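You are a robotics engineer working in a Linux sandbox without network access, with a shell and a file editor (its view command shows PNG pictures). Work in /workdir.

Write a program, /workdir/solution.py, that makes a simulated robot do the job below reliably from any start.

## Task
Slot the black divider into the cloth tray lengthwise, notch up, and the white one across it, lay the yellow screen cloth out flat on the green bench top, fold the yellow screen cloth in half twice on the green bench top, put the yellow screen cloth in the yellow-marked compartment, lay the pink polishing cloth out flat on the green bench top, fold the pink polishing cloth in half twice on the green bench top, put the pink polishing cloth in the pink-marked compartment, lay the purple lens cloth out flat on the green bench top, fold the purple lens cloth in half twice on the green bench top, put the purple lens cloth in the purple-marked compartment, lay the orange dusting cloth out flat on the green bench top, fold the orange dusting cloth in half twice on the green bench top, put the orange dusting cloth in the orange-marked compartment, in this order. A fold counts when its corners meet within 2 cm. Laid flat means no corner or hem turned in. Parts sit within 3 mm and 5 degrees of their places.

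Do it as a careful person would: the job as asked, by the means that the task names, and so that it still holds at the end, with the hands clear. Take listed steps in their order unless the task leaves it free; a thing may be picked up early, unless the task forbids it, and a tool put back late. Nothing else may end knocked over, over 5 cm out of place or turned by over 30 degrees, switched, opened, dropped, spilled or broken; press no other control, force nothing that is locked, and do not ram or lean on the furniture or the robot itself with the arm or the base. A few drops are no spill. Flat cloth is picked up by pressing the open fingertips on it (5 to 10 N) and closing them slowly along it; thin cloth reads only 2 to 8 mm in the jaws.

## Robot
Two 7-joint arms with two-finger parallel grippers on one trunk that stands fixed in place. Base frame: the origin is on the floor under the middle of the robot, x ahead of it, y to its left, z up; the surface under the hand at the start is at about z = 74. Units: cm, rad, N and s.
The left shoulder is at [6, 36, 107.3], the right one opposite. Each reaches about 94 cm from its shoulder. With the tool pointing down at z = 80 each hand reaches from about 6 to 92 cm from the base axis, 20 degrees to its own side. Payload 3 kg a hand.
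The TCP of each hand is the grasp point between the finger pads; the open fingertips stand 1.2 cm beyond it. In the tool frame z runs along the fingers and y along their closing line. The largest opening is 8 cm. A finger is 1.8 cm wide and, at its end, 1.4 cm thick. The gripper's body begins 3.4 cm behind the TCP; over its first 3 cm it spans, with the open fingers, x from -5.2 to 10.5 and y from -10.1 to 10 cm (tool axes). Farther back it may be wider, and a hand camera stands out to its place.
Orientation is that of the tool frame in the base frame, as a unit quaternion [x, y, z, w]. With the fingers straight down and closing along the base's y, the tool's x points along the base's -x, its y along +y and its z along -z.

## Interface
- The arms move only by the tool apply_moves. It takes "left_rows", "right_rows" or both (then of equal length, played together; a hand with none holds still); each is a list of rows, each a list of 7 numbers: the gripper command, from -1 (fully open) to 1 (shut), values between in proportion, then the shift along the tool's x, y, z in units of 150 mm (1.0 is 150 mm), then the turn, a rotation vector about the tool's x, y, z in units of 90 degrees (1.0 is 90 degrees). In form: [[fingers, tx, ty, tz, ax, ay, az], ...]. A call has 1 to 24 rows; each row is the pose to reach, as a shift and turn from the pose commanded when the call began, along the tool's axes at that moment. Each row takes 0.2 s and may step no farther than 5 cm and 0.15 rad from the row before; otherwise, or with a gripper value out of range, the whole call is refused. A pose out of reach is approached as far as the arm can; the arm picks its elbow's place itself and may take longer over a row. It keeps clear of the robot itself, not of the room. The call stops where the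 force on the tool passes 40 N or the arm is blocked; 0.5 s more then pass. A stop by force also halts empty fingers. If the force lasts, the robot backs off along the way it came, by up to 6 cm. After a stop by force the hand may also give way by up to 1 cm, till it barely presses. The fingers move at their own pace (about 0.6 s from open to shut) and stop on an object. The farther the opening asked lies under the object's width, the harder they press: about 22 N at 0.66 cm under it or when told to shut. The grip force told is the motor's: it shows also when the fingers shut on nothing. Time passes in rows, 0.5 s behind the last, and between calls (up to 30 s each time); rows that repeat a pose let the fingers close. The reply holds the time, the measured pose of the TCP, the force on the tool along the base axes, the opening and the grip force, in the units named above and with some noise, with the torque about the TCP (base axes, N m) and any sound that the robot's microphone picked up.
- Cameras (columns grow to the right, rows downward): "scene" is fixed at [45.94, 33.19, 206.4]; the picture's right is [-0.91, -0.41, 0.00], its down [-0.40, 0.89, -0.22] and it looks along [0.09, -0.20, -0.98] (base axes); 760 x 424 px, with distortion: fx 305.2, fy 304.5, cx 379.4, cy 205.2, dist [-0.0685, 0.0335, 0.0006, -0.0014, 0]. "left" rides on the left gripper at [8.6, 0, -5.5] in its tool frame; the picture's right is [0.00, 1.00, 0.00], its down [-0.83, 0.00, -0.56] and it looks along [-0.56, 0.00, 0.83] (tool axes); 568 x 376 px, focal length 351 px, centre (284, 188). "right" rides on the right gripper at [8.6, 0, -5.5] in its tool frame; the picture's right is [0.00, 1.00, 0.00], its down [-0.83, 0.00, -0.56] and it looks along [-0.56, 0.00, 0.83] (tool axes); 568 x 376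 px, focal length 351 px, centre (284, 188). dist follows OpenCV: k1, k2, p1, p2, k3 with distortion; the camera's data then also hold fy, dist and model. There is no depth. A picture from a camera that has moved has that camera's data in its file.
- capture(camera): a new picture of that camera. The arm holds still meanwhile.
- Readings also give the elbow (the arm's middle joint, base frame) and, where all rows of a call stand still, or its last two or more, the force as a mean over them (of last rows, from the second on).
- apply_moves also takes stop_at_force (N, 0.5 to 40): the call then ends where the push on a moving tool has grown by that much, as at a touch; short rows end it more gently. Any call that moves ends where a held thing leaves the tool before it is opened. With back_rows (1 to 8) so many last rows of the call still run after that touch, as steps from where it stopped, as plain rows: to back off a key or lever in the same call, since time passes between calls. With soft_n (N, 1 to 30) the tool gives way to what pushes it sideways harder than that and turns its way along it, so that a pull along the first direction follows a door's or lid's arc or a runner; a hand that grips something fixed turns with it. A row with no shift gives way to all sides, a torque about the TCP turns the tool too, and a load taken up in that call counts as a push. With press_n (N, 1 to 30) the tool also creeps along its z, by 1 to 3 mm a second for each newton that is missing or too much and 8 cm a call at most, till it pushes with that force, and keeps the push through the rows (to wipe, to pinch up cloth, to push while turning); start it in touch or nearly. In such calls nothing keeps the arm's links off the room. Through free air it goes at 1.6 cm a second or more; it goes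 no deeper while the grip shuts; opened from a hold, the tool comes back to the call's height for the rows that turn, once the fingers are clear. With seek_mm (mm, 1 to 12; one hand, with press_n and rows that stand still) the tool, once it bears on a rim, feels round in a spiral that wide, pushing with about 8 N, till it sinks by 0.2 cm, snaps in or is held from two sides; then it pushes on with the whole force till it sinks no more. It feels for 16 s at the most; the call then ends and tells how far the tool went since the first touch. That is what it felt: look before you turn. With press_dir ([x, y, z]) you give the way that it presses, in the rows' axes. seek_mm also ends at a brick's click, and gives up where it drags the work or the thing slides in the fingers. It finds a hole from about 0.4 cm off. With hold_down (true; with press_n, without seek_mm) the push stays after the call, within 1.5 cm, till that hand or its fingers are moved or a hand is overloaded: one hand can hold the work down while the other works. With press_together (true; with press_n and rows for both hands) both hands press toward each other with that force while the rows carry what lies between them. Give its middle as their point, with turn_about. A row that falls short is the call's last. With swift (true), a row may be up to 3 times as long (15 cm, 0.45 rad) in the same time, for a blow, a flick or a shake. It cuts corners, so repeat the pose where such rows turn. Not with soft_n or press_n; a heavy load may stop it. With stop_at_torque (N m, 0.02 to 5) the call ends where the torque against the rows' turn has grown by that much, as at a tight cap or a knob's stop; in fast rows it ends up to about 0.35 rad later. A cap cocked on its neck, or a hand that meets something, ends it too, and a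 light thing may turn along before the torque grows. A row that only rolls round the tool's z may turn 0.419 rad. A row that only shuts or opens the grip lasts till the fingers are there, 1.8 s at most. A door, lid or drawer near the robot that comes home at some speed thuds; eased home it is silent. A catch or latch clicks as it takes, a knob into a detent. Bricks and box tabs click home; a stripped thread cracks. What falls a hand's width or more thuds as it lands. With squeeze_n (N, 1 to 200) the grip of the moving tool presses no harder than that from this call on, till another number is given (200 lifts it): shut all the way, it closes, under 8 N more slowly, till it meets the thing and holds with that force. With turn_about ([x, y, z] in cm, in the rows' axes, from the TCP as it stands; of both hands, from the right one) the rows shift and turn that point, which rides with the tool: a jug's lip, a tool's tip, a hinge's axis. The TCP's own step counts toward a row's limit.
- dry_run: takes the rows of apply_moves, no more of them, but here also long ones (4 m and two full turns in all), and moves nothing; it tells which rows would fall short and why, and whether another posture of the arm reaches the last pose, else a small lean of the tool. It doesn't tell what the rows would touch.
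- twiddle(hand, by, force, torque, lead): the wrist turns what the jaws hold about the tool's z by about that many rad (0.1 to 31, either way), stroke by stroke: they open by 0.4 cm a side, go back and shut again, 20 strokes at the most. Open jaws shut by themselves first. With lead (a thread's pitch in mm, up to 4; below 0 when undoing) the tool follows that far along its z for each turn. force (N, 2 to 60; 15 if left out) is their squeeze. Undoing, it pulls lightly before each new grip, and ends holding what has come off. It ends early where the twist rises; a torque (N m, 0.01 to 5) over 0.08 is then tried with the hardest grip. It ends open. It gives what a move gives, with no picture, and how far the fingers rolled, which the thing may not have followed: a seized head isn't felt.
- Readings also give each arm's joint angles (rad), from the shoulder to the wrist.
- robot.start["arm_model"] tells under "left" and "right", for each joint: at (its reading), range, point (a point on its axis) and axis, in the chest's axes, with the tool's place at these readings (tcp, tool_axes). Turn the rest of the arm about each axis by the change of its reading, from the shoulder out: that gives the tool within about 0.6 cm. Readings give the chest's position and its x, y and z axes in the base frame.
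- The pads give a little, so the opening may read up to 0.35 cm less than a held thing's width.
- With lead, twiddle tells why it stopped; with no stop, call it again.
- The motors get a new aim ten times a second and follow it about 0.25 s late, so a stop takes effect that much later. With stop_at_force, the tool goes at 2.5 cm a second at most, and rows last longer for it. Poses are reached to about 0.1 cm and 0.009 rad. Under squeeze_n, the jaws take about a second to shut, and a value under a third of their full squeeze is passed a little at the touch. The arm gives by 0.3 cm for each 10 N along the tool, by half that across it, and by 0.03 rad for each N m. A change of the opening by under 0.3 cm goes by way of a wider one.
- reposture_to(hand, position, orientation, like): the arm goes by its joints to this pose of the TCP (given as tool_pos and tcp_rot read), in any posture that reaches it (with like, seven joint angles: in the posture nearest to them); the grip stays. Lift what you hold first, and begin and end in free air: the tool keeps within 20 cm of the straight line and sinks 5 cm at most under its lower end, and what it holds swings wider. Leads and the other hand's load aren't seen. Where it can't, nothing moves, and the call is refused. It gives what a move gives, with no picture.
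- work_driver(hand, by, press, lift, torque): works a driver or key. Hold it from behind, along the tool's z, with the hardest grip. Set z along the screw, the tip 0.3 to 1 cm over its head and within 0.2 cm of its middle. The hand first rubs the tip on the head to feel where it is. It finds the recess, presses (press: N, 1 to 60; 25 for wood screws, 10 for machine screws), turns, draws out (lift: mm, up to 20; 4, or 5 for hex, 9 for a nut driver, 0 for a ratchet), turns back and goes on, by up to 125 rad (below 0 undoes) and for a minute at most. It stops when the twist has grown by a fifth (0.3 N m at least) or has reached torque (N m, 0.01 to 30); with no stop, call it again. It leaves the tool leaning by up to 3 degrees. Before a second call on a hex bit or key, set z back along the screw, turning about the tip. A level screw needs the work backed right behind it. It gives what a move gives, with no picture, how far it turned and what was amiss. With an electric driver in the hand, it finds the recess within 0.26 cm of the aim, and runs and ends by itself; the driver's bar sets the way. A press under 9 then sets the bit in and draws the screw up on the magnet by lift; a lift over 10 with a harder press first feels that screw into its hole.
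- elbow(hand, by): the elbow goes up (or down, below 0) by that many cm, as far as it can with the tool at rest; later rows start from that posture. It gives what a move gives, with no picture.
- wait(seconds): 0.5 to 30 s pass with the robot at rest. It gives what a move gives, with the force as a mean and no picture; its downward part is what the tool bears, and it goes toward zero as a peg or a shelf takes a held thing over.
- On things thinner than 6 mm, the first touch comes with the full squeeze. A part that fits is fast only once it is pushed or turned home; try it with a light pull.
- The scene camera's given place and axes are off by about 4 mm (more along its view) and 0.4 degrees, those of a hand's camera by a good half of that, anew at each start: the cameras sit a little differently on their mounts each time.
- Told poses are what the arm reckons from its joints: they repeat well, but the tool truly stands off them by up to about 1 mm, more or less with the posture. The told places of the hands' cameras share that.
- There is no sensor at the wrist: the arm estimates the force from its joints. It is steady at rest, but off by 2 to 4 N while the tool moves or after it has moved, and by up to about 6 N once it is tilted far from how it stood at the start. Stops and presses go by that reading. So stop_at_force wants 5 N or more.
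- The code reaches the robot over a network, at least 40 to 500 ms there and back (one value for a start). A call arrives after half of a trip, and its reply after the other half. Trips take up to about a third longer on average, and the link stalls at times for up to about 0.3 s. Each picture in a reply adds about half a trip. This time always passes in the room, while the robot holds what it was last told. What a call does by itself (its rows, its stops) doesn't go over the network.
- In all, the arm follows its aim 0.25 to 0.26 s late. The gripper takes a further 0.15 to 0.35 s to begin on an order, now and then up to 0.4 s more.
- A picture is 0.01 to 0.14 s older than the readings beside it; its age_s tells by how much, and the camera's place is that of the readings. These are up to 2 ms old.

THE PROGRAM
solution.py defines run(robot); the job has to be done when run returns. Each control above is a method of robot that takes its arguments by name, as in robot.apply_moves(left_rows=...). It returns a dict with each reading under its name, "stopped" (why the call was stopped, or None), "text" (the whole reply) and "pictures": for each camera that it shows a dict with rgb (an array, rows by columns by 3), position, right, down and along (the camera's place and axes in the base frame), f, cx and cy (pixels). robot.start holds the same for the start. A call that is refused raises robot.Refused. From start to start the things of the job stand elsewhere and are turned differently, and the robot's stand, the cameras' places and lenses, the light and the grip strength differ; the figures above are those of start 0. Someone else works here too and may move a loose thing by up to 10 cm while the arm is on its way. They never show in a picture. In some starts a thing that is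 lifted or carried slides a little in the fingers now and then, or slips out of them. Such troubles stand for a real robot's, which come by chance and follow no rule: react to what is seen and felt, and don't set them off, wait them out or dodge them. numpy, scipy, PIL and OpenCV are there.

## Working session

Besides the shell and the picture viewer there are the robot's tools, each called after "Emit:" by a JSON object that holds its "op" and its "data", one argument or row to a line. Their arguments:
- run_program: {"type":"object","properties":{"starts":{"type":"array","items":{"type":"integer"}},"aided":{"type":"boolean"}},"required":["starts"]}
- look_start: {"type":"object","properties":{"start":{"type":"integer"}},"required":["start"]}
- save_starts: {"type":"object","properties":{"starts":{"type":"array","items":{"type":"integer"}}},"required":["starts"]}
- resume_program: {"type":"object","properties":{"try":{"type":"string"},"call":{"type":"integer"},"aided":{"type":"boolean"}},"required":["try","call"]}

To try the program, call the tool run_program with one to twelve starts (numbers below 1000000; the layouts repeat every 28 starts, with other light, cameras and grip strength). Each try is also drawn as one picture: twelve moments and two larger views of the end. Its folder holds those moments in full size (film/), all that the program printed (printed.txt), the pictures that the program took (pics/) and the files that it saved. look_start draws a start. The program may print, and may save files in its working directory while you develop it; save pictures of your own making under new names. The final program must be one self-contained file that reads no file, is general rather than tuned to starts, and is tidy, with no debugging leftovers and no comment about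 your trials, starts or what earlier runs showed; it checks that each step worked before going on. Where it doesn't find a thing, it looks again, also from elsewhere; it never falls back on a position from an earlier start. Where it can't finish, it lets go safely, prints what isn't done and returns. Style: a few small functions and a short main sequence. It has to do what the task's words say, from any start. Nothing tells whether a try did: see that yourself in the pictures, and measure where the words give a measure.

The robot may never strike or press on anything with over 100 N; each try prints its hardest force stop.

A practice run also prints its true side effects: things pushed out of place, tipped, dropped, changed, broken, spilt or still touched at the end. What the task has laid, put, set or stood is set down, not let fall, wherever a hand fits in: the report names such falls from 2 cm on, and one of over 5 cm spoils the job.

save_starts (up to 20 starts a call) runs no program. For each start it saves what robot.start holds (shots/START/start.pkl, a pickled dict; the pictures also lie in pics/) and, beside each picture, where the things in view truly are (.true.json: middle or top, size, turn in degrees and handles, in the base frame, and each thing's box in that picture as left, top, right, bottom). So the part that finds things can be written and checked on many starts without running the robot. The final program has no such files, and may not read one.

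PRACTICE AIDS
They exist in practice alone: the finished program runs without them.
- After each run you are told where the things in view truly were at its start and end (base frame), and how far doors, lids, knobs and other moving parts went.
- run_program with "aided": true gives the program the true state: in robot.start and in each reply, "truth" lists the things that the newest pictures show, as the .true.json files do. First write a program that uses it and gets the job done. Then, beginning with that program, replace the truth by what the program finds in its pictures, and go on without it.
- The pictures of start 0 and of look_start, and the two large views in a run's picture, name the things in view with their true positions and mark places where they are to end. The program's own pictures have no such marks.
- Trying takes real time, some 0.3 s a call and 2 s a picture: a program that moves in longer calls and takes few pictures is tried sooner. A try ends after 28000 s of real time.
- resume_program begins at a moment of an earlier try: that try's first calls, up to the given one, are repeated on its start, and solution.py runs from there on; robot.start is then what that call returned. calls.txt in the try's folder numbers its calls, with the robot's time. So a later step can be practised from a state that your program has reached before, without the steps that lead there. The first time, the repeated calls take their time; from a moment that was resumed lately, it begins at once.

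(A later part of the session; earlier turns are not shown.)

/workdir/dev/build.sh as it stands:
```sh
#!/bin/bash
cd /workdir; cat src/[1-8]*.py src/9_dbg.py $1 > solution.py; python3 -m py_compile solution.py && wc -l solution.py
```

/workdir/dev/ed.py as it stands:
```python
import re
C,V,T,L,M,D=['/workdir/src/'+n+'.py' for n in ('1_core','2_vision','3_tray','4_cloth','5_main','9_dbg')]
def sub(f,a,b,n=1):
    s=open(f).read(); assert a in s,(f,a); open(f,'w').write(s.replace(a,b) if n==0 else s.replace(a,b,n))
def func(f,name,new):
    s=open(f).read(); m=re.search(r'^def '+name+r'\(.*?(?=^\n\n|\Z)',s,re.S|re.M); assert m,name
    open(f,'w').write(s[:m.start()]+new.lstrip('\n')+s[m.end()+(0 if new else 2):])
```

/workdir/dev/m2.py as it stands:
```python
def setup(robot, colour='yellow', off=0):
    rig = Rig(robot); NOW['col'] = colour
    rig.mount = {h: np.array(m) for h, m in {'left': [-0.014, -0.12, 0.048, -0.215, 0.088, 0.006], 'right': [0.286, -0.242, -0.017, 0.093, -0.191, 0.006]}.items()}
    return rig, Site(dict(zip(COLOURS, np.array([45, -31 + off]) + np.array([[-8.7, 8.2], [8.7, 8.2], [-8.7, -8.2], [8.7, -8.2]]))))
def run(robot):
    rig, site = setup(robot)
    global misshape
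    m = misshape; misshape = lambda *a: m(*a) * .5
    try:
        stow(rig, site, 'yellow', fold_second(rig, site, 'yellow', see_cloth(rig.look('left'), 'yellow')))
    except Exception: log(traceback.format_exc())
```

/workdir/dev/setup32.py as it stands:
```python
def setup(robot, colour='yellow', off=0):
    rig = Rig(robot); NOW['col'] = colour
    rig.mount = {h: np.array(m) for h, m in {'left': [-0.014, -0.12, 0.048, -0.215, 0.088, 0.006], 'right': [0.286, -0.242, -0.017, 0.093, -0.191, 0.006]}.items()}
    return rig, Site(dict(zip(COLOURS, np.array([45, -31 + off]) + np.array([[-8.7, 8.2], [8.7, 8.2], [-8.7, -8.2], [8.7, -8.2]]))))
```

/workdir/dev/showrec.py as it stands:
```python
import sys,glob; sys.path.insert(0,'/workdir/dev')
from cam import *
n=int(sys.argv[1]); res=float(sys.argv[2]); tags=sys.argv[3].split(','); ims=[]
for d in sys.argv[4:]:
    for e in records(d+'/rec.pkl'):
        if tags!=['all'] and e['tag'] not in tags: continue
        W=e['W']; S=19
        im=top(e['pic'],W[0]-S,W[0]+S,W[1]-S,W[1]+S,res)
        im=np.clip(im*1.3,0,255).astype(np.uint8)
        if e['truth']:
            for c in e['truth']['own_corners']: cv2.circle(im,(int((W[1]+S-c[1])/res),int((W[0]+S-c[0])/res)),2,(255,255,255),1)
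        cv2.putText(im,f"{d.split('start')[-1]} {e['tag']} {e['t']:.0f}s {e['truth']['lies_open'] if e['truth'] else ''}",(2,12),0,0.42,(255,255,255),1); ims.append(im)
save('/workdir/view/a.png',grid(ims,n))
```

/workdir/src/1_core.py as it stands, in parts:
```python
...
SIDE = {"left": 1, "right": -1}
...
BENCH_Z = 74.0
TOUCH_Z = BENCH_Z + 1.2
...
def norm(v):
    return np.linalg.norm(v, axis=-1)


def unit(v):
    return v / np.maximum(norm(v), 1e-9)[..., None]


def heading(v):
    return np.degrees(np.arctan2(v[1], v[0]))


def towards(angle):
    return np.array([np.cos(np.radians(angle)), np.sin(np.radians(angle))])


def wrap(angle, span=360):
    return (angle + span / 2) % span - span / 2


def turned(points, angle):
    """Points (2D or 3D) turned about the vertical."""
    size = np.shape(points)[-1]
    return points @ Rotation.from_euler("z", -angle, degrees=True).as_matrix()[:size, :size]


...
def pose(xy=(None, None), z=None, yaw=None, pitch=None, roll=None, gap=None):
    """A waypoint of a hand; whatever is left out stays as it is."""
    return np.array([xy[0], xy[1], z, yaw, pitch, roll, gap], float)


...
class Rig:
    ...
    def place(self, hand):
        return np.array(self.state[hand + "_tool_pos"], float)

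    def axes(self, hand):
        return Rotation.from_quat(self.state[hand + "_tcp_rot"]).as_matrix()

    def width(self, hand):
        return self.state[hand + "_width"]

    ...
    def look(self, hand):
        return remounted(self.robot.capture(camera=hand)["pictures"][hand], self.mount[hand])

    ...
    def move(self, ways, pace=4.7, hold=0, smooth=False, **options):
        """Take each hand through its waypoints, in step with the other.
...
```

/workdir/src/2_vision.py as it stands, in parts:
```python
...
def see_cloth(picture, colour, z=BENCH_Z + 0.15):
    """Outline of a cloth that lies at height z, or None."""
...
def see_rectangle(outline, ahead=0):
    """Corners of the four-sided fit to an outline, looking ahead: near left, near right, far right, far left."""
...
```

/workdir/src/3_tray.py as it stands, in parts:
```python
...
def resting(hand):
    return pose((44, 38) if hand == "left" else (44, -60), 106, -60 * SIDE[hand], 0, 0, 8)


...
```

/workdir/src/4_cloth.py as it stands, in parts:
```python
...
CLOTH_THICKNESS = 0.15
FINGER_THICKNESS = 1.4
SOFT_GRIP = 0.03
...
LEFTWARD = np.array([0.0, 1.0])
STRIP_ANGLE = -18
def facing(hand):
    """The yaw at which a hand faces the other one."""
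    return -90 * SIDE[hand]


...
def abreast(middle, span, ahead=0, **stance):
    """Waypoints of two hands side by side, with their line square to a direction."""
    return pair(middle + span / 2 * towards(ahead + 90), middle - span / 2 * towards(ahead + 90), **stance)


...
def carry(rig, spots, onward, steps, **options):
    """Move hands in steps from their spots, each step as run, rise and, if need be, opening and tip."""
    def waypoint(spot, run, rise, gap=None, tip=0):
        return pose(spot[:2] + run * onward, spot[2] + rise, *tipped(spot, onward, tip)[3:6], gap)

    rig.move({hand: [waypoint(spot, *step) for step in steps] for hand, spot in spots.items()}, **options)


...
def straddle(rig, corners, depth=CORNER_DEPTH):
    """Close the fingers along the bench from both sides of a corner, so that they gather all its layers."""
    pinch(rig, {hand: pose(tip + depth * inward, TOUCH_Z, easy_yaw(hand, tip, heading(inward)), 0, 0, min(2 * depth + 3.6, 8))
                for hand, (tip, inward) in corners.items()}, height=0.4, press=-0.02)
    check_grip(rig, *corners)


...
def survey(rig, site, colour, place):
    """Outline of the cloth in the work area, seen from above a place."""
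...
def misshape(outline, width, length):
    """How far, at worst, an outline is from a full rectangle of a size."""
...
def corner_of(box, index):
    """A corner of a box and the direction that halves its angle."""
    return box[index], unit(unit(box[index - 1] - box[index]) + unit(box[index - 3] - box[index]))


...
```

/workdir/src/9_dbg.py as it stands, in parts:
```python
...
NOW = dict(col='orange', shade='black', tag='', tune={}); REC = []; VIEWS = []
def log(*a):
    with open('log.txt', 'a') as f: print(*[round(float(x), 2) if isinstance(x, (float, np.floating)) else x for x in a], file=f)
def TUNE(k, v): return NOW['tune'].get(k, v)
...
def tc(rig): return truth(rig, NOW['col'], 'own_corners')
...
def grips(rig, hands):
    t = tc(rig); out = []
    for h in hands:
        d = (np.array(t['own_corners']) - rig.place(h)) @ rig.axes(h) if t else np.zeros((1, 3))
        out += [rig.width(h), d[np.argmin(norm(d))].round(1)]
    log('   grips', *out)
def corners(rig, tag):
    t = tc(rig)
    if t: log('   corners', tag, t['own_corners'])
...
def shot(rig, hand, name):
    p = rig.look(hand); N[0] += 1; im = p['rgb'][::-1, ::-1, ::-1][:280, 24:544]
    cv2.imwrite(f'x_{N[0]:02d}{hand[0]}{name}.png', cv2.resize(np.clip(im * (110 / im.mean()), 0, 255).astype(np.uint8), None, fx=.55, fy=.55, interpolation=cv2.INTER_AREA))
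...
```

View /workdir/runs/047_start32/film.png

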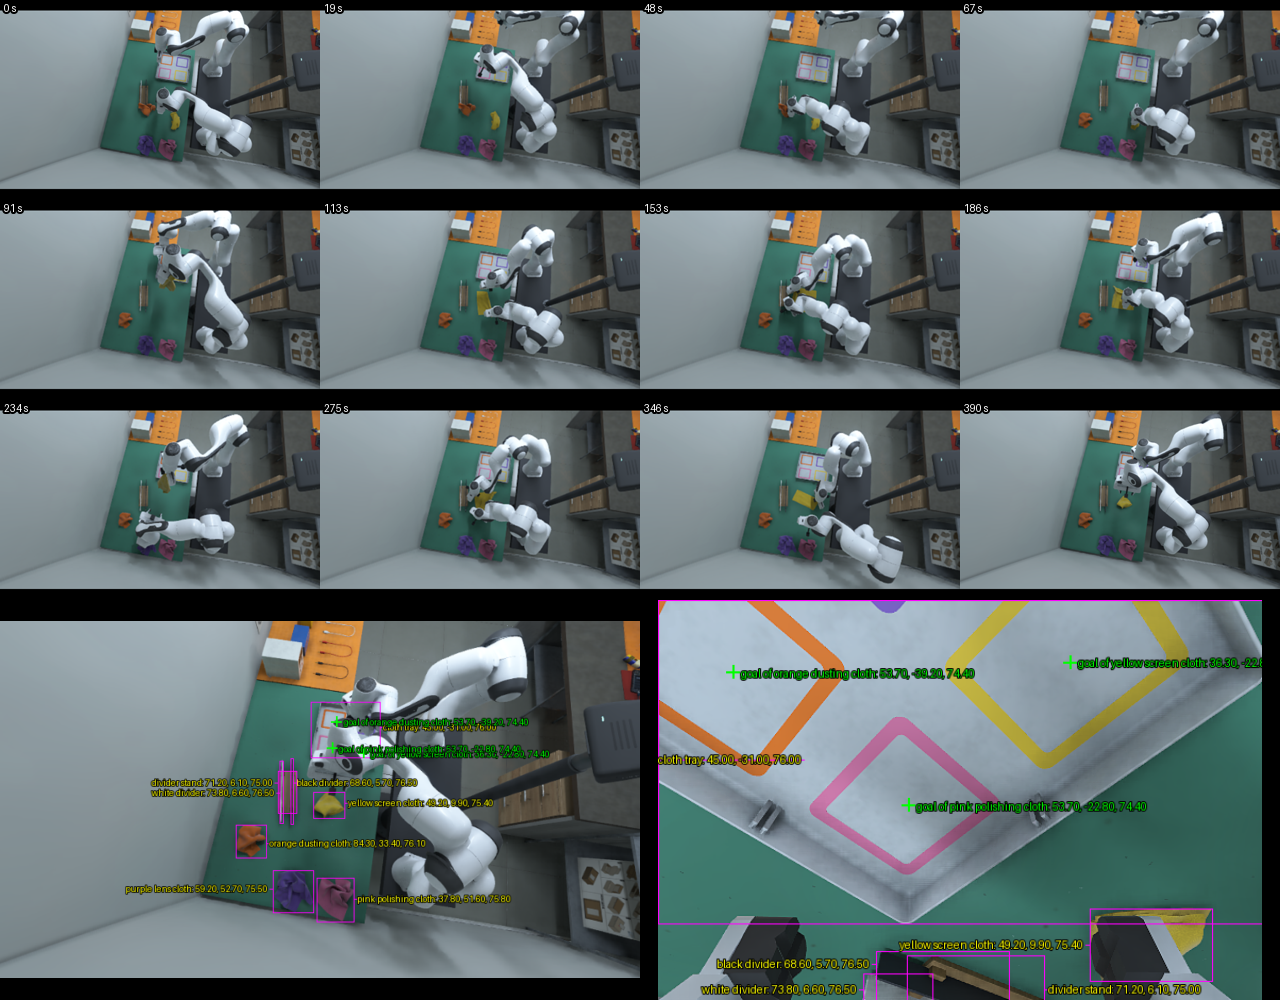

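```bash
cd /workdir
cat > dev/r3.py <<'E'
def run(robot):
    rig, site = setup(robot); colour = 'yellow'
    try:
        box = see_rectangle(see_cloth(rig.look('left'), colour), STRIP_ANGLE); log(V, box[1], box[2])
        rig.move({"left": [pose(box[3] + 12 * LEFTWARD, BENCH_Z + 20, pitch=0)]})
        straddle(rig, {"right": corner_of(box, 2)}, V['depth'])
        rig.move({"right": [pose(z=TOUCH_Z + 0.8), pose(yaw=heading(box[3] - box[2]), pitch=20)]})
        straddle(rig, {"left": corner_of(box, 3)}, V['depth'])
        ahead = heading(box[0] - box[1]) - 90
        inward = -towards(ahead); span = V['span']
        a, b = (box[2] + box[3]) / 2 + inward, (box[0] + box[1]) / 2 - V['short'] * inward
        ways = {h: [] for h in SIDE}
        for s, z, sp in ((0, 1, 20), (.1, 4.5, 10), (.3, 8, 0), (.55, 8.5, V['splay'] / 2), (.8, 6.5, V['splay']), (1, V['h'], V['splay'])):
            for h, p in abreast(a + s * (b - a), span, ahead, lean=18, splay=sp).items(): ways[h].append(p + [0, 0, z, 0, 0, 0, 0])
        rig.move({h: w[:4] for h, w in ways.items()}, pace=2); shot(rig, 'right', 'top')
        rig.move({h: w[4:] for h, w in ways.items()}, pace=2); shot(rig, 'right', 'land'); shot(rig, 'left', 'land'); corners(rig, 'land'); grips(rig, SIDE); log(rig.state['left_force'])
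        spots = abreast(b, span, ahead, lean=18, splay=V['splay'])
        carry(rig, spots, inward, V['out'], pace=1.2)
        NOW['tag'] = 'f2'; misshape(survey(rig, site, colour, b), 12.8, 12.8); corners(rig, 'f2')
    except Exception: log(traceback.format_exc())
E
cat > dev/v.sh <<'E'
#!/bin/bash
# dev/v.sh setupNN rN "dict(...)"
cd /workdir; (cat dev/$1.py dev/$2.py; echo "V = $3") > dev/m2.py; bash dev/build.sh dev/m2.py
E
cat > dev/lastn.sh <<'E'
#!/bin/bash
# logs and pictures of the newest N resumes, one row each
cd /workdir; python3 - $1 <<'P'
import sys,glob,os,cv2,numpy as np
rows=[]
for d in sorted(glob.glob('runs/*'))[-int(sys.argv[1]):]:
    print('==',d); print(''.join(l[:170].rstrip()+'\n' for l in open(d+'/log.txt')),end=''); ims=[]
    if os.path.exists(d+'/rec.pkl'): os.system(f'python3 dev/showrec.py 9 0.11 all {d}'); im=cv2.imread('view/a.png'); ims.append(im[:,im.any(axis=(0,2))])
    ims+=[cv2.imread(f) for f in sorted(glob.glob(d+'/x_*.png'))]
    if ims: h=max(i.shape[0] for i in ims); rows.append(np.hstack([cv2.copyMakeBorder(i,0,h-i.shape[0],0,0,0) for i in ims]))
w=max(i.shape[1] for i in rows); cv2.imwrite('view/a.png',np.vstack([cv2.copyMakeBorder(i,0,0,0,w-i.shape[1],0) for i in rows]))
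P
E
bash dev/v.sh setup32 r3 "dict(depth=1.3,span=11,short=4,splay=-24,h=2.5,out=[(0,2.5,1),(0,2.5,3),(0,2.5,6),(0,2.5),(0,3),(0,6)])"
```

```text
1136 solution.py
```

Emit:
{"op": "resume_program", "data": {
  "try": "046_start32",
  "call": 134,
  "aided": true
}}

```text
start 32: the program ran to its end; ended at 386 s after 17 calls; force stops 0; side effects: none; picture: runs/048_start32/film.png
truly, at the start (base frame, cm): black divider middle [68.6, 5.7, 76.5], turned -80.0 degrees; white divider middle [73.8, 6.6, 76.5], turned -80.0 degrees; yellow screen cloth middle [35.2, 27.4, 75.7], its own corners [[38.9, 26.5, 74.1], [34.3, 35.1, 74.1], [31.3, 21.8, 74.6], [36.6, 16.1, 74.2]], 22% lying open; green bench top top [63.0, 2.5, 74.0], turned 90.0 degrees; yellow-marked compartment top [36.3, -22.8, 74.4], turned -90.0 degrees; pink polishing cloth middle [37.8, 51.6, 75.8], its own corners [[39.9, 44.9, 74.1], [32.3, 53.0, 74.1], [33.4, 63.5, 74.1], [42.4, 48.2, 74.2]], 38% lying open; pink-marked compartment top [53.7, -22.8, 74.4], turned -90.0 degrees; purple lens cloth middle [59.2, 52.7, 75.5], its own corners [[61.9, 57.5, 74.1], [56.0, 63.1, 74.1], [49.4, 58.6, 75.8], [58.7, 49.1, 74.1]], 38% lying open; purple-marked compartment top [36.3, -39.2, 74.4], turned -90.0 degrees; orange dusting cloth middle [64.5, 19.1, 77.4], its own corners [[62.5, 12.9, 74.9], [57.1, 19.4, 74.1], [61.9, 18.4, 78.7], [74.6, 16.9, 77.0]], 23% lying open; orange-marked compartment top [53.7, -39.2, 74.4], turned -90.0 degrees; divider stand middle [71.2, 6.1, 75.0], turned -80.0 degrees; cloth tray middle [45.0, -31.0, 76.0], turned -90.0 degrees
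truly, at the end (base frame, cm): black divider middle [68.6, 5.7, 76.5], turned -80.0 degrees; white divider middle [73.8, 6.6, 76.5], turned -80.0 degrees; yellow screen cloth middle [39.9, 9.0, 74.7], its own corners [[29.2, 7.4, 75.0], [32.6, 5.9, 76.4], [35.5, 4.4, 74.1], [36.5, 3.8, 74.3]], 31% lying open; green bench top top [63.0, 2.5, 74.0], turned 90.0 degrees; yellow-marked compartment top [36.3, -22.8, 74.4], turned -90.0 degrees; pink polishing cloth middle [37.8, 51.6, 75.8], its own corners [[39.9, 44.9, 74.1], [32.3, 53.0, 74.1], [33.4, 63.5, 74.1], [42.4, 48.2, 74.2]], 38% lying open; pink-marked compartment top [53.7, -22.8, 74.4], turned -90.0 degrees; purple lens cloth middle [59.2, 52.7, 75.5], its own corners [[61.9, 57.5, 74.1], [56.0, 63.1, 74.1], [49.4, 58.6, 75.8], [58.7, 49.1, 74.1]], 38% lying open; orange dusting cloth middle [84.3, 33.4, 76.1], its own corners [[79.6, 31.6, 74.1], [77.7, 32.6, 74.1], [78.4, 37.2, 74.2], [85.6, 31.7, 74.1]], 25% lying open; orange-marked compartment top [53.7, -39.2, 74.4], turned -90.0 degrees; cloth tray middle [45.0, -31.0, 76.0], turned -90.0 degrees
```

```bash
cd /workdir && bash dev/v.sh setup32 r3 "dict(depth=1.0,span=11.4,short=5,splay=-10,h=1.1,out=[(0,1.1,1),(0.5,1.1,2),(1,1.1,3),(1.5,1.1,4),(2,1,4),(9,.8),(9,6)])"
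```

```text
1136 solution.py
```

Emit:
{"op": "resume_program", "data": {
  "try": "046_start32",
  "call": 134,
  "aided": true
}}

```text
start 32: the program ran to its end; ended at 385 s after 18 calls; force stops 0; side effects: none; picture: runs/049_start32/film.png
truly, at the start (base frame, cm): black divider middle [68.6, 5.7, 76.5], turned -80.0 degrees; white divider middle [73.8, 6.6, 76.5], turned -80.0 degrees; yellow screen cloth middle [35.2, 27.4, 75.7], its own corners [[38.9, 26.5, 74.1], [34.3, 35.1, 74.1], [31.3, 21.8, 74.6], [36.6, 16.1, 74.2]], 22% lying open; green bench top top [63.0, 2.5, 74.0], turned 90.0 degrees; yellow-marked compartment top [36.3, -22.8, 74.4], turned -90.0 degrees; pink polishing cloth middle [37.8, 51.6, 75.8], its own corners [[39.9, 44.9, 74.1], [32.3, 53.0, 74.1], [33.4, 63.5, 74.1], [42.4, 48.2, 74.2]], 38% lying open; pink-marked compartment top [53.7, -22.8, 74.4], turned -90.0 degrees; purple lens cloth middle [59.2, 52.7, 75.5], its own corners [[61.9, 57.5, 74.1], [56.0, 63.1, 74.1], [49.4, 58.6, 75.8], [58.7, 49.1, 74.1]], 38% lying open; purple-marked compartment top [36.3, -39.2, 74.4], turned -90.0 degrees; orange dusting cloth middle [64.5, 19.1, 77.4], its own corners [[62.5, 12.9, 74.9], [57.1, 19.4, 74.1], [61.9, 18.4, 78.7], [74.6, 16.9, 77.0]], 23% lying open; orange-marked compartment top [53.7, -39.2, 74.4], turned -90.0 degrees; divider stand middle [71.2, 6.1, 75.0], turned -80.0 degrees; cloth tray middle [45.0, -31.0, 76.0], turned -90.0 degrees
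truly, at the end (base frame, cm): black divider middle [68.6, 5.7, 76.5], turned -80.0 degrees; white divider middle [73.8, 6.6, 76.5], turned -80.0 degrees; yellow screen cloth middle [35.9, 10.4, 74.6], its own corners [[23.3, 9.9, 75.3], [25.0, 8.7, 74.3], [35.8, 4.2, 74.1], [35.6, 4.2, 74.2]], 36% lying open; green bench top top [63.0, 2.5, 74.0], turned 90.0 degrees; yellow-marked compartment top [36.3, -22.8, 74.4], turned -90.0 degrees; pink polishing cloth middle [37.8, 51.6, 75.8], its own corners [[39.9, 44.9, 74.1], [32.3, 53.0, 74.1], [33.4, 63.5, 74.1], [42.4, 48.2, 74.2]], 38% lying open; pink-marked compartment top [53.7, -22.8, 74.4], turned -90.0 degrees; purple lens cloth middle [59.2, 52.7, 75.5], its own corners [[61.9, 57.5, 74.1], [56.0, 63.1, 74.1], [49.4, 58.6, 75.8], [58.7, 49.1, 74.1]], 38% lying open; orange dusting cloth middle [84.3, 33.4, 76.1], its own corners [[79.6, 31.6, 74.1], [77.7, 32.6, 74.1], [78.4, 37.2, 74.2], [85.6, 31.7, 74.1]], 25% lying open; orange-marked compartment top [53.7, -39.2, 74.4], turned -90.0 degrees; cloth tray middle [45.0, -31.0, 76.0], turned -90.0 degrees
```

```bash
cd /workdir; bash dev/lastn.sh 2
```

```text
== runs/048_start32
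{'depth': 1.3, 'span': 11, 'short': 4, 'splay': -24, 'h': 2.5, 'out': [(0, 2.5, 1), (0, 2.5, 3), (0, 2.5, 6), (0, 2.5), (0, 3), (0, 6)]} [33.88  4.4 ] [58.52 -3.28]
   pinch 359.3 0 [75.17] [(0.2, 0.21)]
   grips 0.21 [ 0.3 -0.   1. ]
   pinch 374.8 0 [75.26] [(-0.4, 0.26)]
   grips 0.26 [-7.1  7.3  0.4]
   corners land [[38.0, 3.8, 76.8], [38.1, 3.9, 76.7], [35.5, 4.4, 74.1], [36.6, 3.9, 74.8]]
   grips 0.26 [-9.  -4.3  4.1] 0.18 [0.2 0.  1. ]
[-3.2, -4.7, -1.1]
 survey yellow f2 t 386.1 area 182 (0.31, 77.7) [1.2 4.  4.  4.9 7.  8.2]
  shape [ 9.1  15.62 14.52 14.67] blunt 0.96 ragged 1.30
   corners f2 [[29.2, 7.4, 75.0], [32.6, 5.9, 76.4], [35.5, 4.4, 74.1], [36.5, 3.8, 74.3]]
== runs/049_start32
{'depth': 1.0, 'span': 11.4, 'short': 5, 'splay': -10, 'h': 1.1, 'out': [(0, 1.1, 1), (0.5, 1.1, 2), (1, 1.1, 3), (1.5, 1.1, 4), (2, 1, 4), (9, 0.8), (9, 6)]} [33.89  4.4
   pinch 355.5 0 [75.15] [(0.1, 0.18)]
   grips 0.18 [ 0.2 -0.1  1. ]
   pinch 370.3 0 [75.42] [(0.5, 0.31)]
   grips 0.31 [-7.5  7.8  0.3]
   corners land [[38.8, 3.4, 75.3], [38.9, 3.5, 75.2], [35.8, 4.3, 74.1], [36.3, 3.8, 74.6]]
   grips 0.31 [-10.   -1.8   4.4] 0.18 [0.1 0.1 1. ]
[-1.1, 0.9, -0.3]
   elbow 383.1 1.9 left [-0.089, -0.187, 0.859] [0.581, -0.124, 0.23] 0.02 None
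 survey yellow f2 t 385.0 area 216 (0.36, 77.8) [ 0.2  2.3 11.5 11.7 13.6 13.8]
  shape [ 9.66 18.44 14.16 17.24] blunt 1.04 ragged 1.56
   corners f2 [[23.3, 9.9, 75.3], [25.0, 8.7, 74.3], [35.8, 4.2, 74.1], [35.6, 4.2, 74.2]]
```

View /workdir/view/a.png

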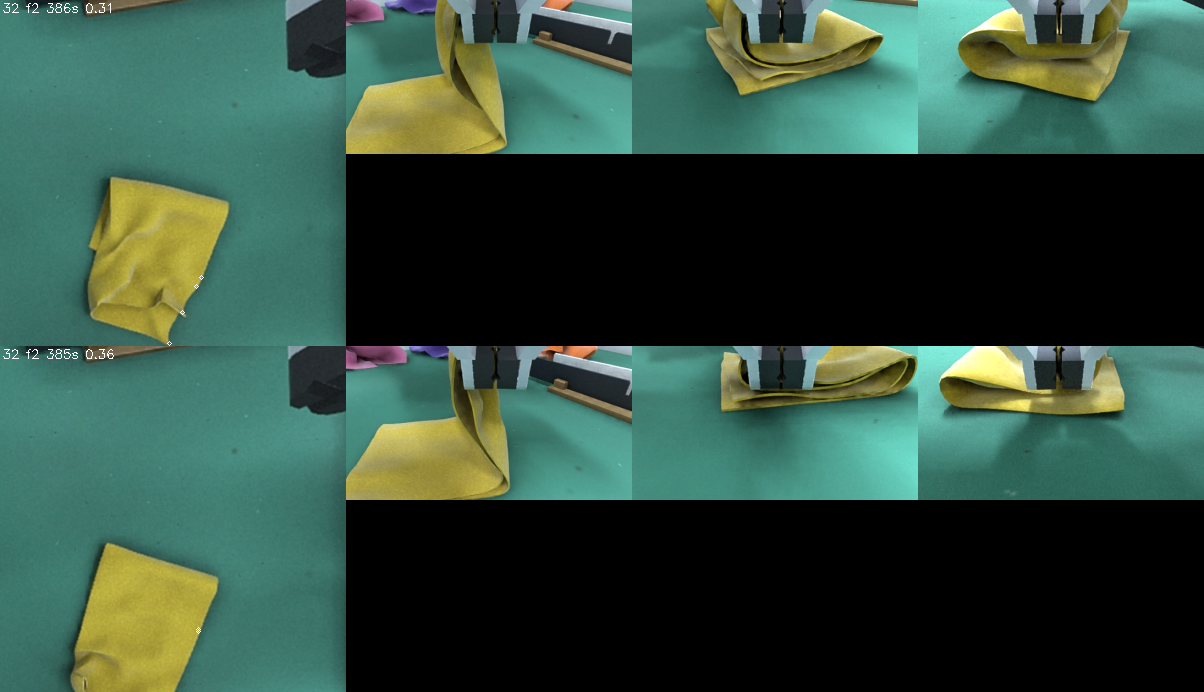

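```bash
cd /workdir
cat > /tmp/e.py <<'E'
exec(open('/workdir/dev/ed.py').read())
func(L,'pinch','''
def pinch(rig, spots, height=0.6, press=0.17):
    """Feel down from a height till the open fingertips touch, press a little deeper and close them slowly.

    If a hand is rolled, its higher finger stays on the cloth while the other one scrapes along the bench.
    """
    def closing(spot, gap):
        roll = np.clip(np.radians(spot[5]) * (spot[6] + FINGER_THICKNESS) / (gap + FINGER_THICKNESS), -0.12, 0.12)
        slide = np.sign(roll) * (spot[6] - gap) / 2 - 1.2 * roll
        return pose(spot[:2] + slide * towards(spot[3] + 90), spot[2] + height - abs(roll) * gap / 2, *spot[3:5], np.degrees(roll), gap)

    above = {hand: closing(spot, spot[6]) for hand, spot in spots.items()}
    rig.move({hand: [spot + [*(-back * towards(spot[3])), rise, 0, 0, 0, 0] for back, rise in ((4, 12), (0, 4), (0, 1), (0, 0))]
              for hand, spot in above.items()})
    for hand in spots:
        rig.move({hand: [pose(z=TOUCH_Z - 0.4)]}, pace=0.08, stop_at_force=5)
        if TUNE("shots", 0): shot(rig, hand, "pre")  #dbg
    sunk = {hand: spot[2] - rig.place(hand)[2] + press for hand, spot in above.items()}
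    touch = [float(rig.place(h)[2]) for h in spots]  #dbg
    for ease in (0, 0.07, 0.14, 0.22):
        opening = max(rig.width(hand) for hand in spots)
        gaps = np.linspace(opening, SOFT_GRIP, int(opening / 0.37) + 2)
        with suppress(Mishap):
            rig.move({hand: [np.append(closing(spot, late)[:6] - [0, 0, sunk[hand] - ease, 0, 0, 0], gap)
                             for late, gap in zip([opening, *gaps], [*gaps, SOFT_GRIP])] for hand, spot in spots.items()}, hold=1)
            break
    log("   pinch", rig.state["t"], ease, touch, [(rig.state[h + "_force"][2], rig.width(h)) for h in spots])  #dbg


def corner_spot(hand, tip, inward, layers, bite=4.0):
    """The waypoint with one finger on a corner of some layers and the other on the bench beyond its tip."""
    yaw = facing(hand) + wrap(heading(inward) + 90 - facing(hand), 180)
    roll = np.degrees(layers * CLOTH_THICKNESS / (bite + 1 + FINGER_THICKNESS)) * towards(yaw + 90) @ inward
    return pose(tip + (bite - 1) / 2 * inward, TOUCH_Z + layers * CLOTH_THICKNESS, yaw, 0, roll, bite + 1)
''')
E
python3 /tmp/e.py
cat > dev/r3.py <<'E'
def run(robot):
    rig, site = setup(robot); colour = 'yellow'
    try:
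        box = see_rectangle(see_cloth(rig.look('left'), colour), STRIP_ANGLE); log(V); log(box[1], box[2])
        rig.move({"left": [pose(box[3] + 12 * LEFTWARD, BENCH_Z + 20, pitch=0)]})
        pinch(rig, {"right": corner_spot('right', *corner_of(box, 2), 2, V['bite'])}, press=V['press']); grips(rig, ['right'])
        rig.move({"right": [pose(z=TOUCH_Z + 1.2), pose(yaw=heading(box[3] - box[2]), pitch=24, roll=0)]}); shot(rig, 'right', 'got')
        pinch(rig, {"left": corner_spot('left', *corner_of(box, 3), 2, V['bite'])}, press=V['press']); grips(rig, ['left'])
        log('span', norm(rig.place('left') - rig.place('right')))
        ahead = heading(box[0] - box[1]) - 90
        inward = -towards(ahead); span = V['span']
        a, b = (box[2] + box[3]) / 2 + 2.8 * inward, (box[0] + box[1]) / 2 - V['short'] * inward
        ways = {h: [] for h in SIDE}
        for s, z, sp in ((0, 1.5, -15), (.1, 4, -10), (.3, 7, 0), (.55, 7.5, V['splay'] / 2), (.8, 5, V['splay']), (1, V['h'], V['splay'])):
            for h, p in abreast(a + s * (b - a), span, ahead, lean=22, splay=sp).items(): ways[h].append(p + [0, 0, z, 0, 0, 0, 0])
        rig.move({h: w[:4] for h, w in ways.items()}, pace=2); shot(rig, 'right', 'top')
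        rig.move({h: w[4:] for h, w in ways.items()}, pace=2); shot(rig, 'right', 'land'); shot(rig, 'left', 'land'); corners(rig, 'land'); grips(rig, SIDE); log(rig.state['left_force'])
        spots = abreast(b, span, ahead, lean=22, splay=V['splay'])
        carry(rig, spots, inward, V['out'], pace=1.2)
        NOW['tag'] = 'f2'; misshape(survey(rig, site, colour, b), 12.8, 12.8); corners(rig, 'f2')
    except Exception: log(traceback.format_exc())
E
bash dev/v.sh setup32 r3 "dict(bite=3.5,press=0,span=9,short=3,splay=10,h=1.2,out=[(0,1.2,1),(0,1.2,3),(0,1.2,7),(0,1.2),(0,2),(0,6)])"
```

```text
1145 solution.py
```

Emit:
{"op": "resume_program", "data": {
  "try": "046_start32",
  "call": 134,
  "aided": true
}}

```text
start 32: the program ran to its end; ended at 385 s after 20 calls; force stops 0; side effects: none; picture: runs/050_start32/film.png
truly, at the start (base frame, cm): black divider middle [68.6, 5.7, 76.5], turned -80.0 degrees; white divider middle [73.8, 6.6, 76.5], turned -80.0 degrees; yellow screen cloth middle [35.2, 27.4, 75.7], its own corners [[38.9, 26.5, 74.1], [34.3, 35.1, 74.1], [31.3, 21.8, 74.6], [36.6, 16.1, 74.2]], 22% lying open; green bench top top [63.0, 2.5, 74.0], turned 90.0 degrees; yellow-marked compartment top [36.3, -22.8, 74.4], turned -90.0 degrees; pink polishing cloth middle [37.8, 51.6, 75.8], its own corners [[39.9, 44.9, 74.1], [32.3, 53.0, 74.1], [33.4, 63.5, 74.1], [42.4, 48.2, 74.2]], 38% lying open; pink-marked compartment top [53.7, -22.8, 74.4], turned -90.0 degrees; purple lens cloth middle [59.2, 52.7, 75.5], its own corners [[61.9, 57.5, 74.1], [56.0, 63.1, 74.1], [49.4, 58.6, 75.8], [58.7, 49.1, 74.1]], 38% lying open; purple-marked compartment top [36.3, -39.2, 74.4], turned -90.0 degrees; orange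 dusting cloth middle [64.5, 19.1, 77.4], its own corners [[62.5, 12.9, 74.9], [57.1, 19.4, 74.1], [61.9, 18.4, 78.7], [74.6, 16.9, 77.0]], 23% lying open; orange-marked compartment top [53.7, -39.2, 74.4], turned -90.0 degrees; divider stand middle [71.2, 6.1, 75.0], turned -80.0 degrees; cloth tray middle [45.0, -31.0, 76.0], turned -90.0 degrees
truly, at the end (base frame, cm): black divider middle [68.7, 5.5, 76.5], turned -80.0 degrees; white divider middle [73.8, 6.6, 76.5], turned -80.0 degrees; yellow screen cloth middle [43.0, 7.9, 74.6], its own corners [[35.7, 3.8, 75.9], [46.3, 3.0, 76.3], [34.4, 5.1, 74.1], [35.2, 4.0, 74.5]], 28% lying open; green bench top top [63.0, 2.5, 74.0], turned 90.0 degrees; yellow-marked compartment top [36.3, -22.8, 74.4], turned -90.0 degrees; pink polishing cloth middle [37.8, 51.6, 75.8], its own corners [[39.9, 44.9, 74.1], [32.3, 53.0, 74.1], [33.4, 63.5, 74.1], [42.4, 48.2, 74.2]], 38% lying open; pink-marked compartment top [53.7, -22.8, 74.4], turned -90.0 degrees; purple lens cloth middle [59.2, 52.7, 75.5], its own corners [[61.9, 57.5, 74.1], [56.0, 63.1, 74.1], [49.4, 58.6, 75.8], [58.7, 49.1, 74.1]], 38% lying open; orange dusting cloth middle [84.3, 33.4, 76.1], its own corners [[79.6, 31.6, 74.1], [77.7, 32.6, 74.1], [78.4, 37.2, 74.2], [85.6, 31.7, 74.1]], 25% lying open; orange-marked compartment top [53.7, -39.2, 74.4], turned -90.0 degrees; cloth tray middle [45.0, -31.0, 76.0], turned -90.0 degrees
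```

```bash
cd /workdir; bash dev/lastn.sh 1
```

```text
== runs/050_start32
{'bite': 3.5, 'press': 0, 'span': 9, 'short': 3, 'splay': 10, 'h': 1.2, 'out': [(0, 1.2, 1), (0, 1.2, 3), (0, 1.2, 7), (0, 1.2), (0, 2), (0, 6)]}
[33.89  4.41] [58.52 -3.27]
   pinch 351.9 0 [75.35] [(0.8, 0.18)]
   grips 0.18 [-0.4  0.  -0. ]
   pinch 362.9 0 [75.61] [(1.8, 0.26)]
   grips 0.26 [-5.4 -5.3 -0.1]
span 8.08
   corners land [[37.4, 5.4, 76.5], [45.1, 4.2, 77.2], [34.4, 5.1, 74.1], [35.2, 4.0, 74.4]]
   grips 0.23 [-7.9  1.4  3.2] 0.18 [-0.4 -0.   0. ]
[-1.4, -1.8, 3.3]
   elbow 378.9 1.8 left [-0.044, -0.265, 0.815] [0.581, -0.182, 0.241] 0.05 None
   elbow 380.7 4.3 right [-1.871, 0.644, 2.056] [0.227, -0.33, 0.012] 0.04 None
 survey yellow f2 t 385.0 area 167 (0.28, 77.1) [ 1.4  1.5  2.6 10.6 11.3 12.3]
  shape [13.74 14.38 11.74 12.23] blunt 1.40 ragged 1.04
   corners f2 [[35.7, 3.8, 75.9], [46.3, 3.0, 76.3], [34.4, 5.1, 74.1], [35.2, 4.0, 74.5]]
```

View /workdir/view/a.png

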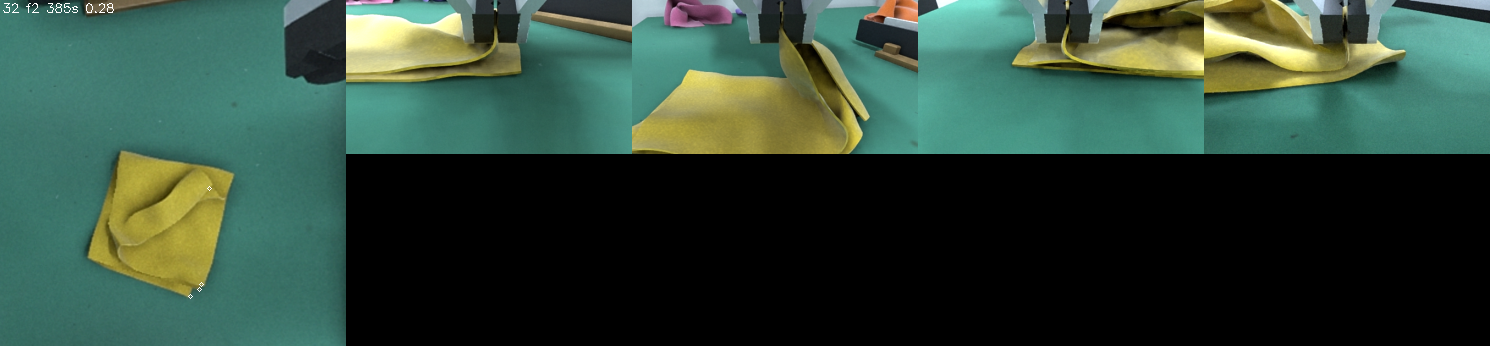

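```bash
cd /workdir && cat > dev/r4.py <<'E'
def run(robot):
    rig, site = setup(robot); colour = 'yellow'
    try:
        box = see_rectangle(see_cloth(rig.look('left'), colour), STRIP_ANGLE)
        rig.move({"left": [resting('left')]})
        for k, (bite, layers, press) in enumerate(V):
            i = 2 - k % 2
            tip, inward = corner_of(box, i)
            c = np.array(tc(rig)['own_corners']); idx = np.argsort(norm(c[:, :2] - tip))[:2]; idx = idx[np.argsort(c[idx, 2])]; c = c[idx]
            mid = c[:, :2].mean(0); tip = mid + inward * ((c[:, :2] - mid) @ inward).min()
            spot = corner_spot('right', tip, inward, layers, bite)
            pinch(rig, {"right": spot}, press=press)
            rig.move({"right": [pose(z=TOUCH_Z + 1.5, roll=0)]}); shot(rig, 'right', 'got')
            c2 = np.array(tc(rig)['own_corners'])[idx]
            log(bite, layers, press, 'before', (c[:, :2] - tip) @ inward, c[:, 2], 'after', ((c2 - rig.place('right')) @ rig.axes('right')).round(1).tolist())
            rig.move({"right": [pose(gap=2), pose(), pose(z=TOUCH_Z + 5, gap=3), pose(z=TOUCH_Z + 8)]}, pace=2)
    except Exception: log(traceback.format_exc())
E
bash dev/v.sh setup32 r4 "[(5,1.2,.12),(5,1.2,.12),(4,1.1,.12),(4,1.1,.12),(6,1.3,.1),(6,1.3,.1)]"
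```

```text
1141 solution.py
```

Emit:
{"op": "resume_program", "data": {
  "try": "046_start32",
  "call": 134,
  "aided": true
}}

```text
start 32: the program ran to its end; ended at 426 s after 38 calls; force stops 0; side effects: none; picture: runs/051_start32/film.png
truly, at the start (base frame, cm): black divider middle [68.6, 5.7, 76.5], turned -80.0 degrees; white divider middle [73.8, 6.6, 76.5], turned -80.0 degrees; yellow screen cloth middle [35.2, 27.4, 75.7], its own corners [[38.9, 26.5, 74.1], [34.3, 35.1, 74.1], [31.3, 21.8, 74.6], [36.6, 16.1, 74.2]], 22% lying open; green bench top top [63.0, 2.5, 74.0], turned 90.0 degrees; yellow-marked compartment top [36.3, -22.8, 74.4], turned -90.0 degrees; pink polishing cloth middle [37.8, 51.6, 75.8], its own corners [[39.9, 44.9, 74.1], [32.3, 53.0, 74.1], [33.4, 63.5, 74.1], [42.4, 48.2, 74.2]], 38% lying open; pink-marked compartment top [53.7, -22.8, 74.4], turned -90.0 degrees; purple lens cloth middle [59.2, 52.7, 75.5], its own corners [[61.9, 57.5, 74.1], [56.0, 63.1, 74.1], [49.4, 58.6, 75.8], [58.7, 49.1, 74.1]], 38% lying open; purple-marked compartment top [36.3, -39.2, 74.4], turned -90.0 degrees; orange dusting cloth middle [64.5, 19.1, 77.4], its own corners [[62.5, 12.9, 74.9], [57.1, 19.4, 74.1], [61.9, 18.4, 78.7], [74.6, 16.9, 77.0]], 23% lying open; orange-marked compartment top [53.7, -39.2, 74.4], turned -90.0 degrees; divider stand middle [71.2, 6.1, 75.0], turned -80.0 degrees; cloth tray middle [45.0, -31.0, 76.0], turned -90.0 degrees
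truly, at the end (base frame, cm): black divider middle [68.6, 5.7, 76.5], turned -80.0 degrees; white divider middle [73.8, 6.6, 76.5], turned -80.0 degrees; yellow screen cloth middle [48.3, 6.2, 74.6], its own corners [[57.9, -2.8, 74.1], [56.3, -0.6, 74.1], [37.0, 8.1, 74.4], [37.0, 5.4, 74.5]], 47% lying open; green bench top top [63.0, 2.5, 74.0], turned 90.0 degrees; yellow-marked compartment top [36.3, -22.8, 74.4], turned -90.0 degrees; pink polishing cloth middle [37.8, 51.6, 75.8], its own corners [[39.9, 44.9, 74.1], [32.3, 53.0, 74.1], [33.4, 63.5, 74.1], [42.4, 48.2, 74.2]], 38% lying open; pink-marked compartment top [53.7, -22.8, 74.4], turned -90.0 degrees; purple lens cloth middle [59.2, 52.7, 75.5], its own corners [[61.9, 57.5, 74.1], [56.0, 63.1, 74.1], [49.4, 58.6, 75.8], [58.7, 49.1, 74.1]], 38% lying open; orange dusting cloth middle [84.3, 33.4, 76.1], its own corners [[79.6, 31.6, 74.1], [77.7, 32.6, 74.1], [78.4, 37.2, 74.2], [85.6, 31.7, 74.1]], 25% lying open; orange-marked compartment top [53.7, -39.2, 74.4], turned -90.0 degrees; divider stand middle [71.2, 6.1, 75.0], turned -80.0 degrees; cloth tray middle [45.0, -31.0, 76.0], turned -90.0 degrees
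```

```bash
cd /workdir; bash dev/lastn.sh 1
```

```text
== runs/051_start32
   pinch 352.8 0 [75.31] [(3.8, 0.29)]
5 1.2 0.12 before [ 0.37 -0.  ] [74.1 74.4] after [[0.1, -0.0, 1.1], [-0.1, -0.0, 0.4]]
   pinch 367.2 0 [75.31] [(3.5, 0.34)]
5 1.2 0.12 before [0.   0.37] [74.1 74.9] after [[-0.4, 0.1, 0.9], [1.0, 0.1, -0.2]]
   pinch 381.0 0 [75.33] [(1.7, 0.26)]
4 1.1 0.12 before [ 1.89 -0.  ] [74.1 75.2] after [[0.4, -0.1, 1.3], [0.4, -0.1, -1.2]]
   pinch 394.7 0 [75.34] [(2.4, 0.29)]
4 1.1 0.12 before [0.   0.07] [74.1 74.1] after [[1.4, -0.1, 1.1], [-0.7, 0.1, 1.2]]
   pinch 409.1 0 [75.28] [(3.0, 0.29)]
6 1.3 0.1 before [ 1.94 -0.  ] [74.1 75.3] after [[0.2, -0.0, 1.1], [-0.0, -1.5, -2.2]]
   pinch 423.5 0 [75.32] [(5.0, 0.31)]
6 1.3 0.1 before [0.   0.48] [74.3 74.6] after [[-1.3, 0.0, 0.3], [1.2, 1.3, -1.0]]
```

View /workdir/view/a.png

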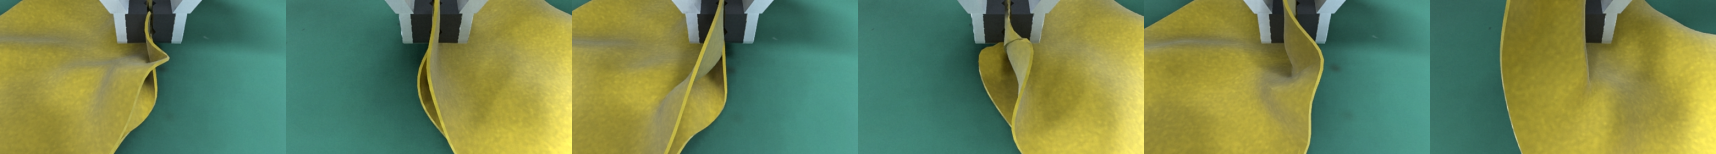

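```bash
cd /workdir
python3 - <<'E'
f='/workdir/dev/r3.py'; s=open(f).read()
s=s.replace("corner_spot('right', *corner_of(box, 2), 2, V['bite'])","corner_spot('right', box[2], turned(corner_of(box, 2)[1], V['ra']), 1.2, V['bite'])")
s=s.replace("corner_spot('left', *corner_of(box, 3), 2, V['bite'])","corner_spot('left', box[3] + .4 * unit(box[2] - box[3]), turned(corner_of(box, 3)[1], -V['la']), 1.2, V['lbite']) + [0, 0, .1, 0, V['ll'], 0, 0]")
s=s.replace("span = V['span']","span = norm(rig.place('left')[:2] - rig.place('right')[:2]) + V['span']")
open(f,'w').write(s)
E
bash dev/v.sh setup32 r3 "dict(bite=4.2,ra=0,lbite=3.5,la=25,ll=0,press=.12,span=.8,short=3.5,splay=10,h=1.2,out=[(0,1.2,1),(0,1.2,3),(0,1.2,7),(0,1.2),(0,2),(0,6)])"
```

```text
1145 solution.py
```

Emit:
{"op": "resume_program", "data": {
  "try": "046_start32",
  "call": 134,
  "aided": true
}}

```text
start 32: the program ran to its end; ended at 385 s after 20 calls; force stops 0; side effects: none; picture: runs/052_start32/film.png
truly, at the start (base frame, cm): black divider middle [68.6, 5.7, 76.5], turned -80.0 degrees; white divider middle [73.8, 6.6, 76.5], turned -80.0 degrees; yellow screen cloth middle [35.2, 27.4, 75.7], its own corners [[38.9, 26.5, 74.1], [34.3, 35.1, 74.1], [31.3, 21.8, 74.6], [36.6, 16.1, 74.2]], 22% lying open; green bench top top [63.0, 2.5, 74.0], turned 90.0 degrees; yellow-marked compartment top [36.3, -22.8, 74.4], turned -90.0 degrees; pink polishing cloth middle [37.8, 51.6, 75.8], its own corners [[39.9, 44.9, 74.1], [32.3, 53.0, 74.1], [33.4, 63.5, 74.1], [42.4, 48.2, 74.2]], 38% lying open; pink-marked compartment top [53.7, -22.8, 74.4], turned -90.0 degrees; purple lens cloth middle [59.2, 52.7, 75.5], its own corners [[61.9, 57.5, 74.1], [56.0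, 63.1, 74.1], [49.4, 58.6, 75.8], [58.7, 49.1, 74.1]], 38% lying open; purple-marked compartment top [36.3, -39.2, 74.4], turned -90.0 degrees; orange dusting cloth middle [64.5, 19.1, 77.4], its own corners [[62.5, 12.9, 74.9], [57.1, 19.4, 74.1], [61.9, 18.4, 78.7], [74.6, 16.9, 77.0]], 23% lying open; orange-marked compartment top [53.7, -39.2, 74.4], turned -90.0 degrees; divider stand middle [71.2, 6.1, 75.0], turned -80.0 degrees; cloth tray middle [45.0, -31.0, 76.0], turned -90.0 degrees
truly, at the end (base frame, cm): black divider middle [68.7, 5.6, 76.5], turned -80.0 degrees; white divider middle [73.8, 6.6, 76.5], turned -80.0 degrees; yellow screen cloth middle [41.9, 7.8, 74.6], its own corners [[33.4, 5.8, 74.5], [37.6, 4.8, 75.5], [34.6, 4.3, 74.1], [35.2, 3.8, 74.3]], 26% lying open; green bench top top [63.0, 2.5, 74.0], turned 90.0 degrees; yellow-marked compartment top [36.3, -22.8, 74.4], turned -90.0 degrees; pink polishing cloth middle [37.8, 51.6, 75.8], its own corners [[39.9, 44.9, 74.1], [32.3, 53.0, 74.1], [33.4, 63.5, 74.1], [42.4, 48.2, 74.2]], 38% lying open; pink-marked compartment top [53.7, -22.8, 74.4], turned -90.0 degrees; purple lens cloth middle [59.2, 52.7, 75.5], its own corners [[61.9, 57.5, 74.1], [56.0, 63.1, 74.1], [49.4, 58.6, 75.8], [58.7, 49.1, 74.1]], 38% lying open; orange dusting cloth middle [84.3, 33.4, 76.1], its own corners [[79.6, 31.6, 74.1], [77.7, 32.6, 74.1], [78.4, 37.2, 74.2], [85.6, 31.7, 74.1]], 25% lying open; orange-marked compartment top [53.7, -39.2, 74.4], turned -90.0 degrees; cloth tray middle [45.0, -31.0, 76.0], turned -90.0 degrees
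```

```bash
cd /workdir && bash dev/v.sh setup32 r3 "dict(bite=3.6,ra=10,lbite=3.5,la=25,ll=0,press=.12,span=.8,short=3.5,splay=0,h=1.5,out=[(0,1.5,1),(0.5,1.5,2),(1,1.5,3),(1.5,1.5,4),(2,1.5),(7,1.5),(7,6)])"
```

```text
1145 solution.py
```

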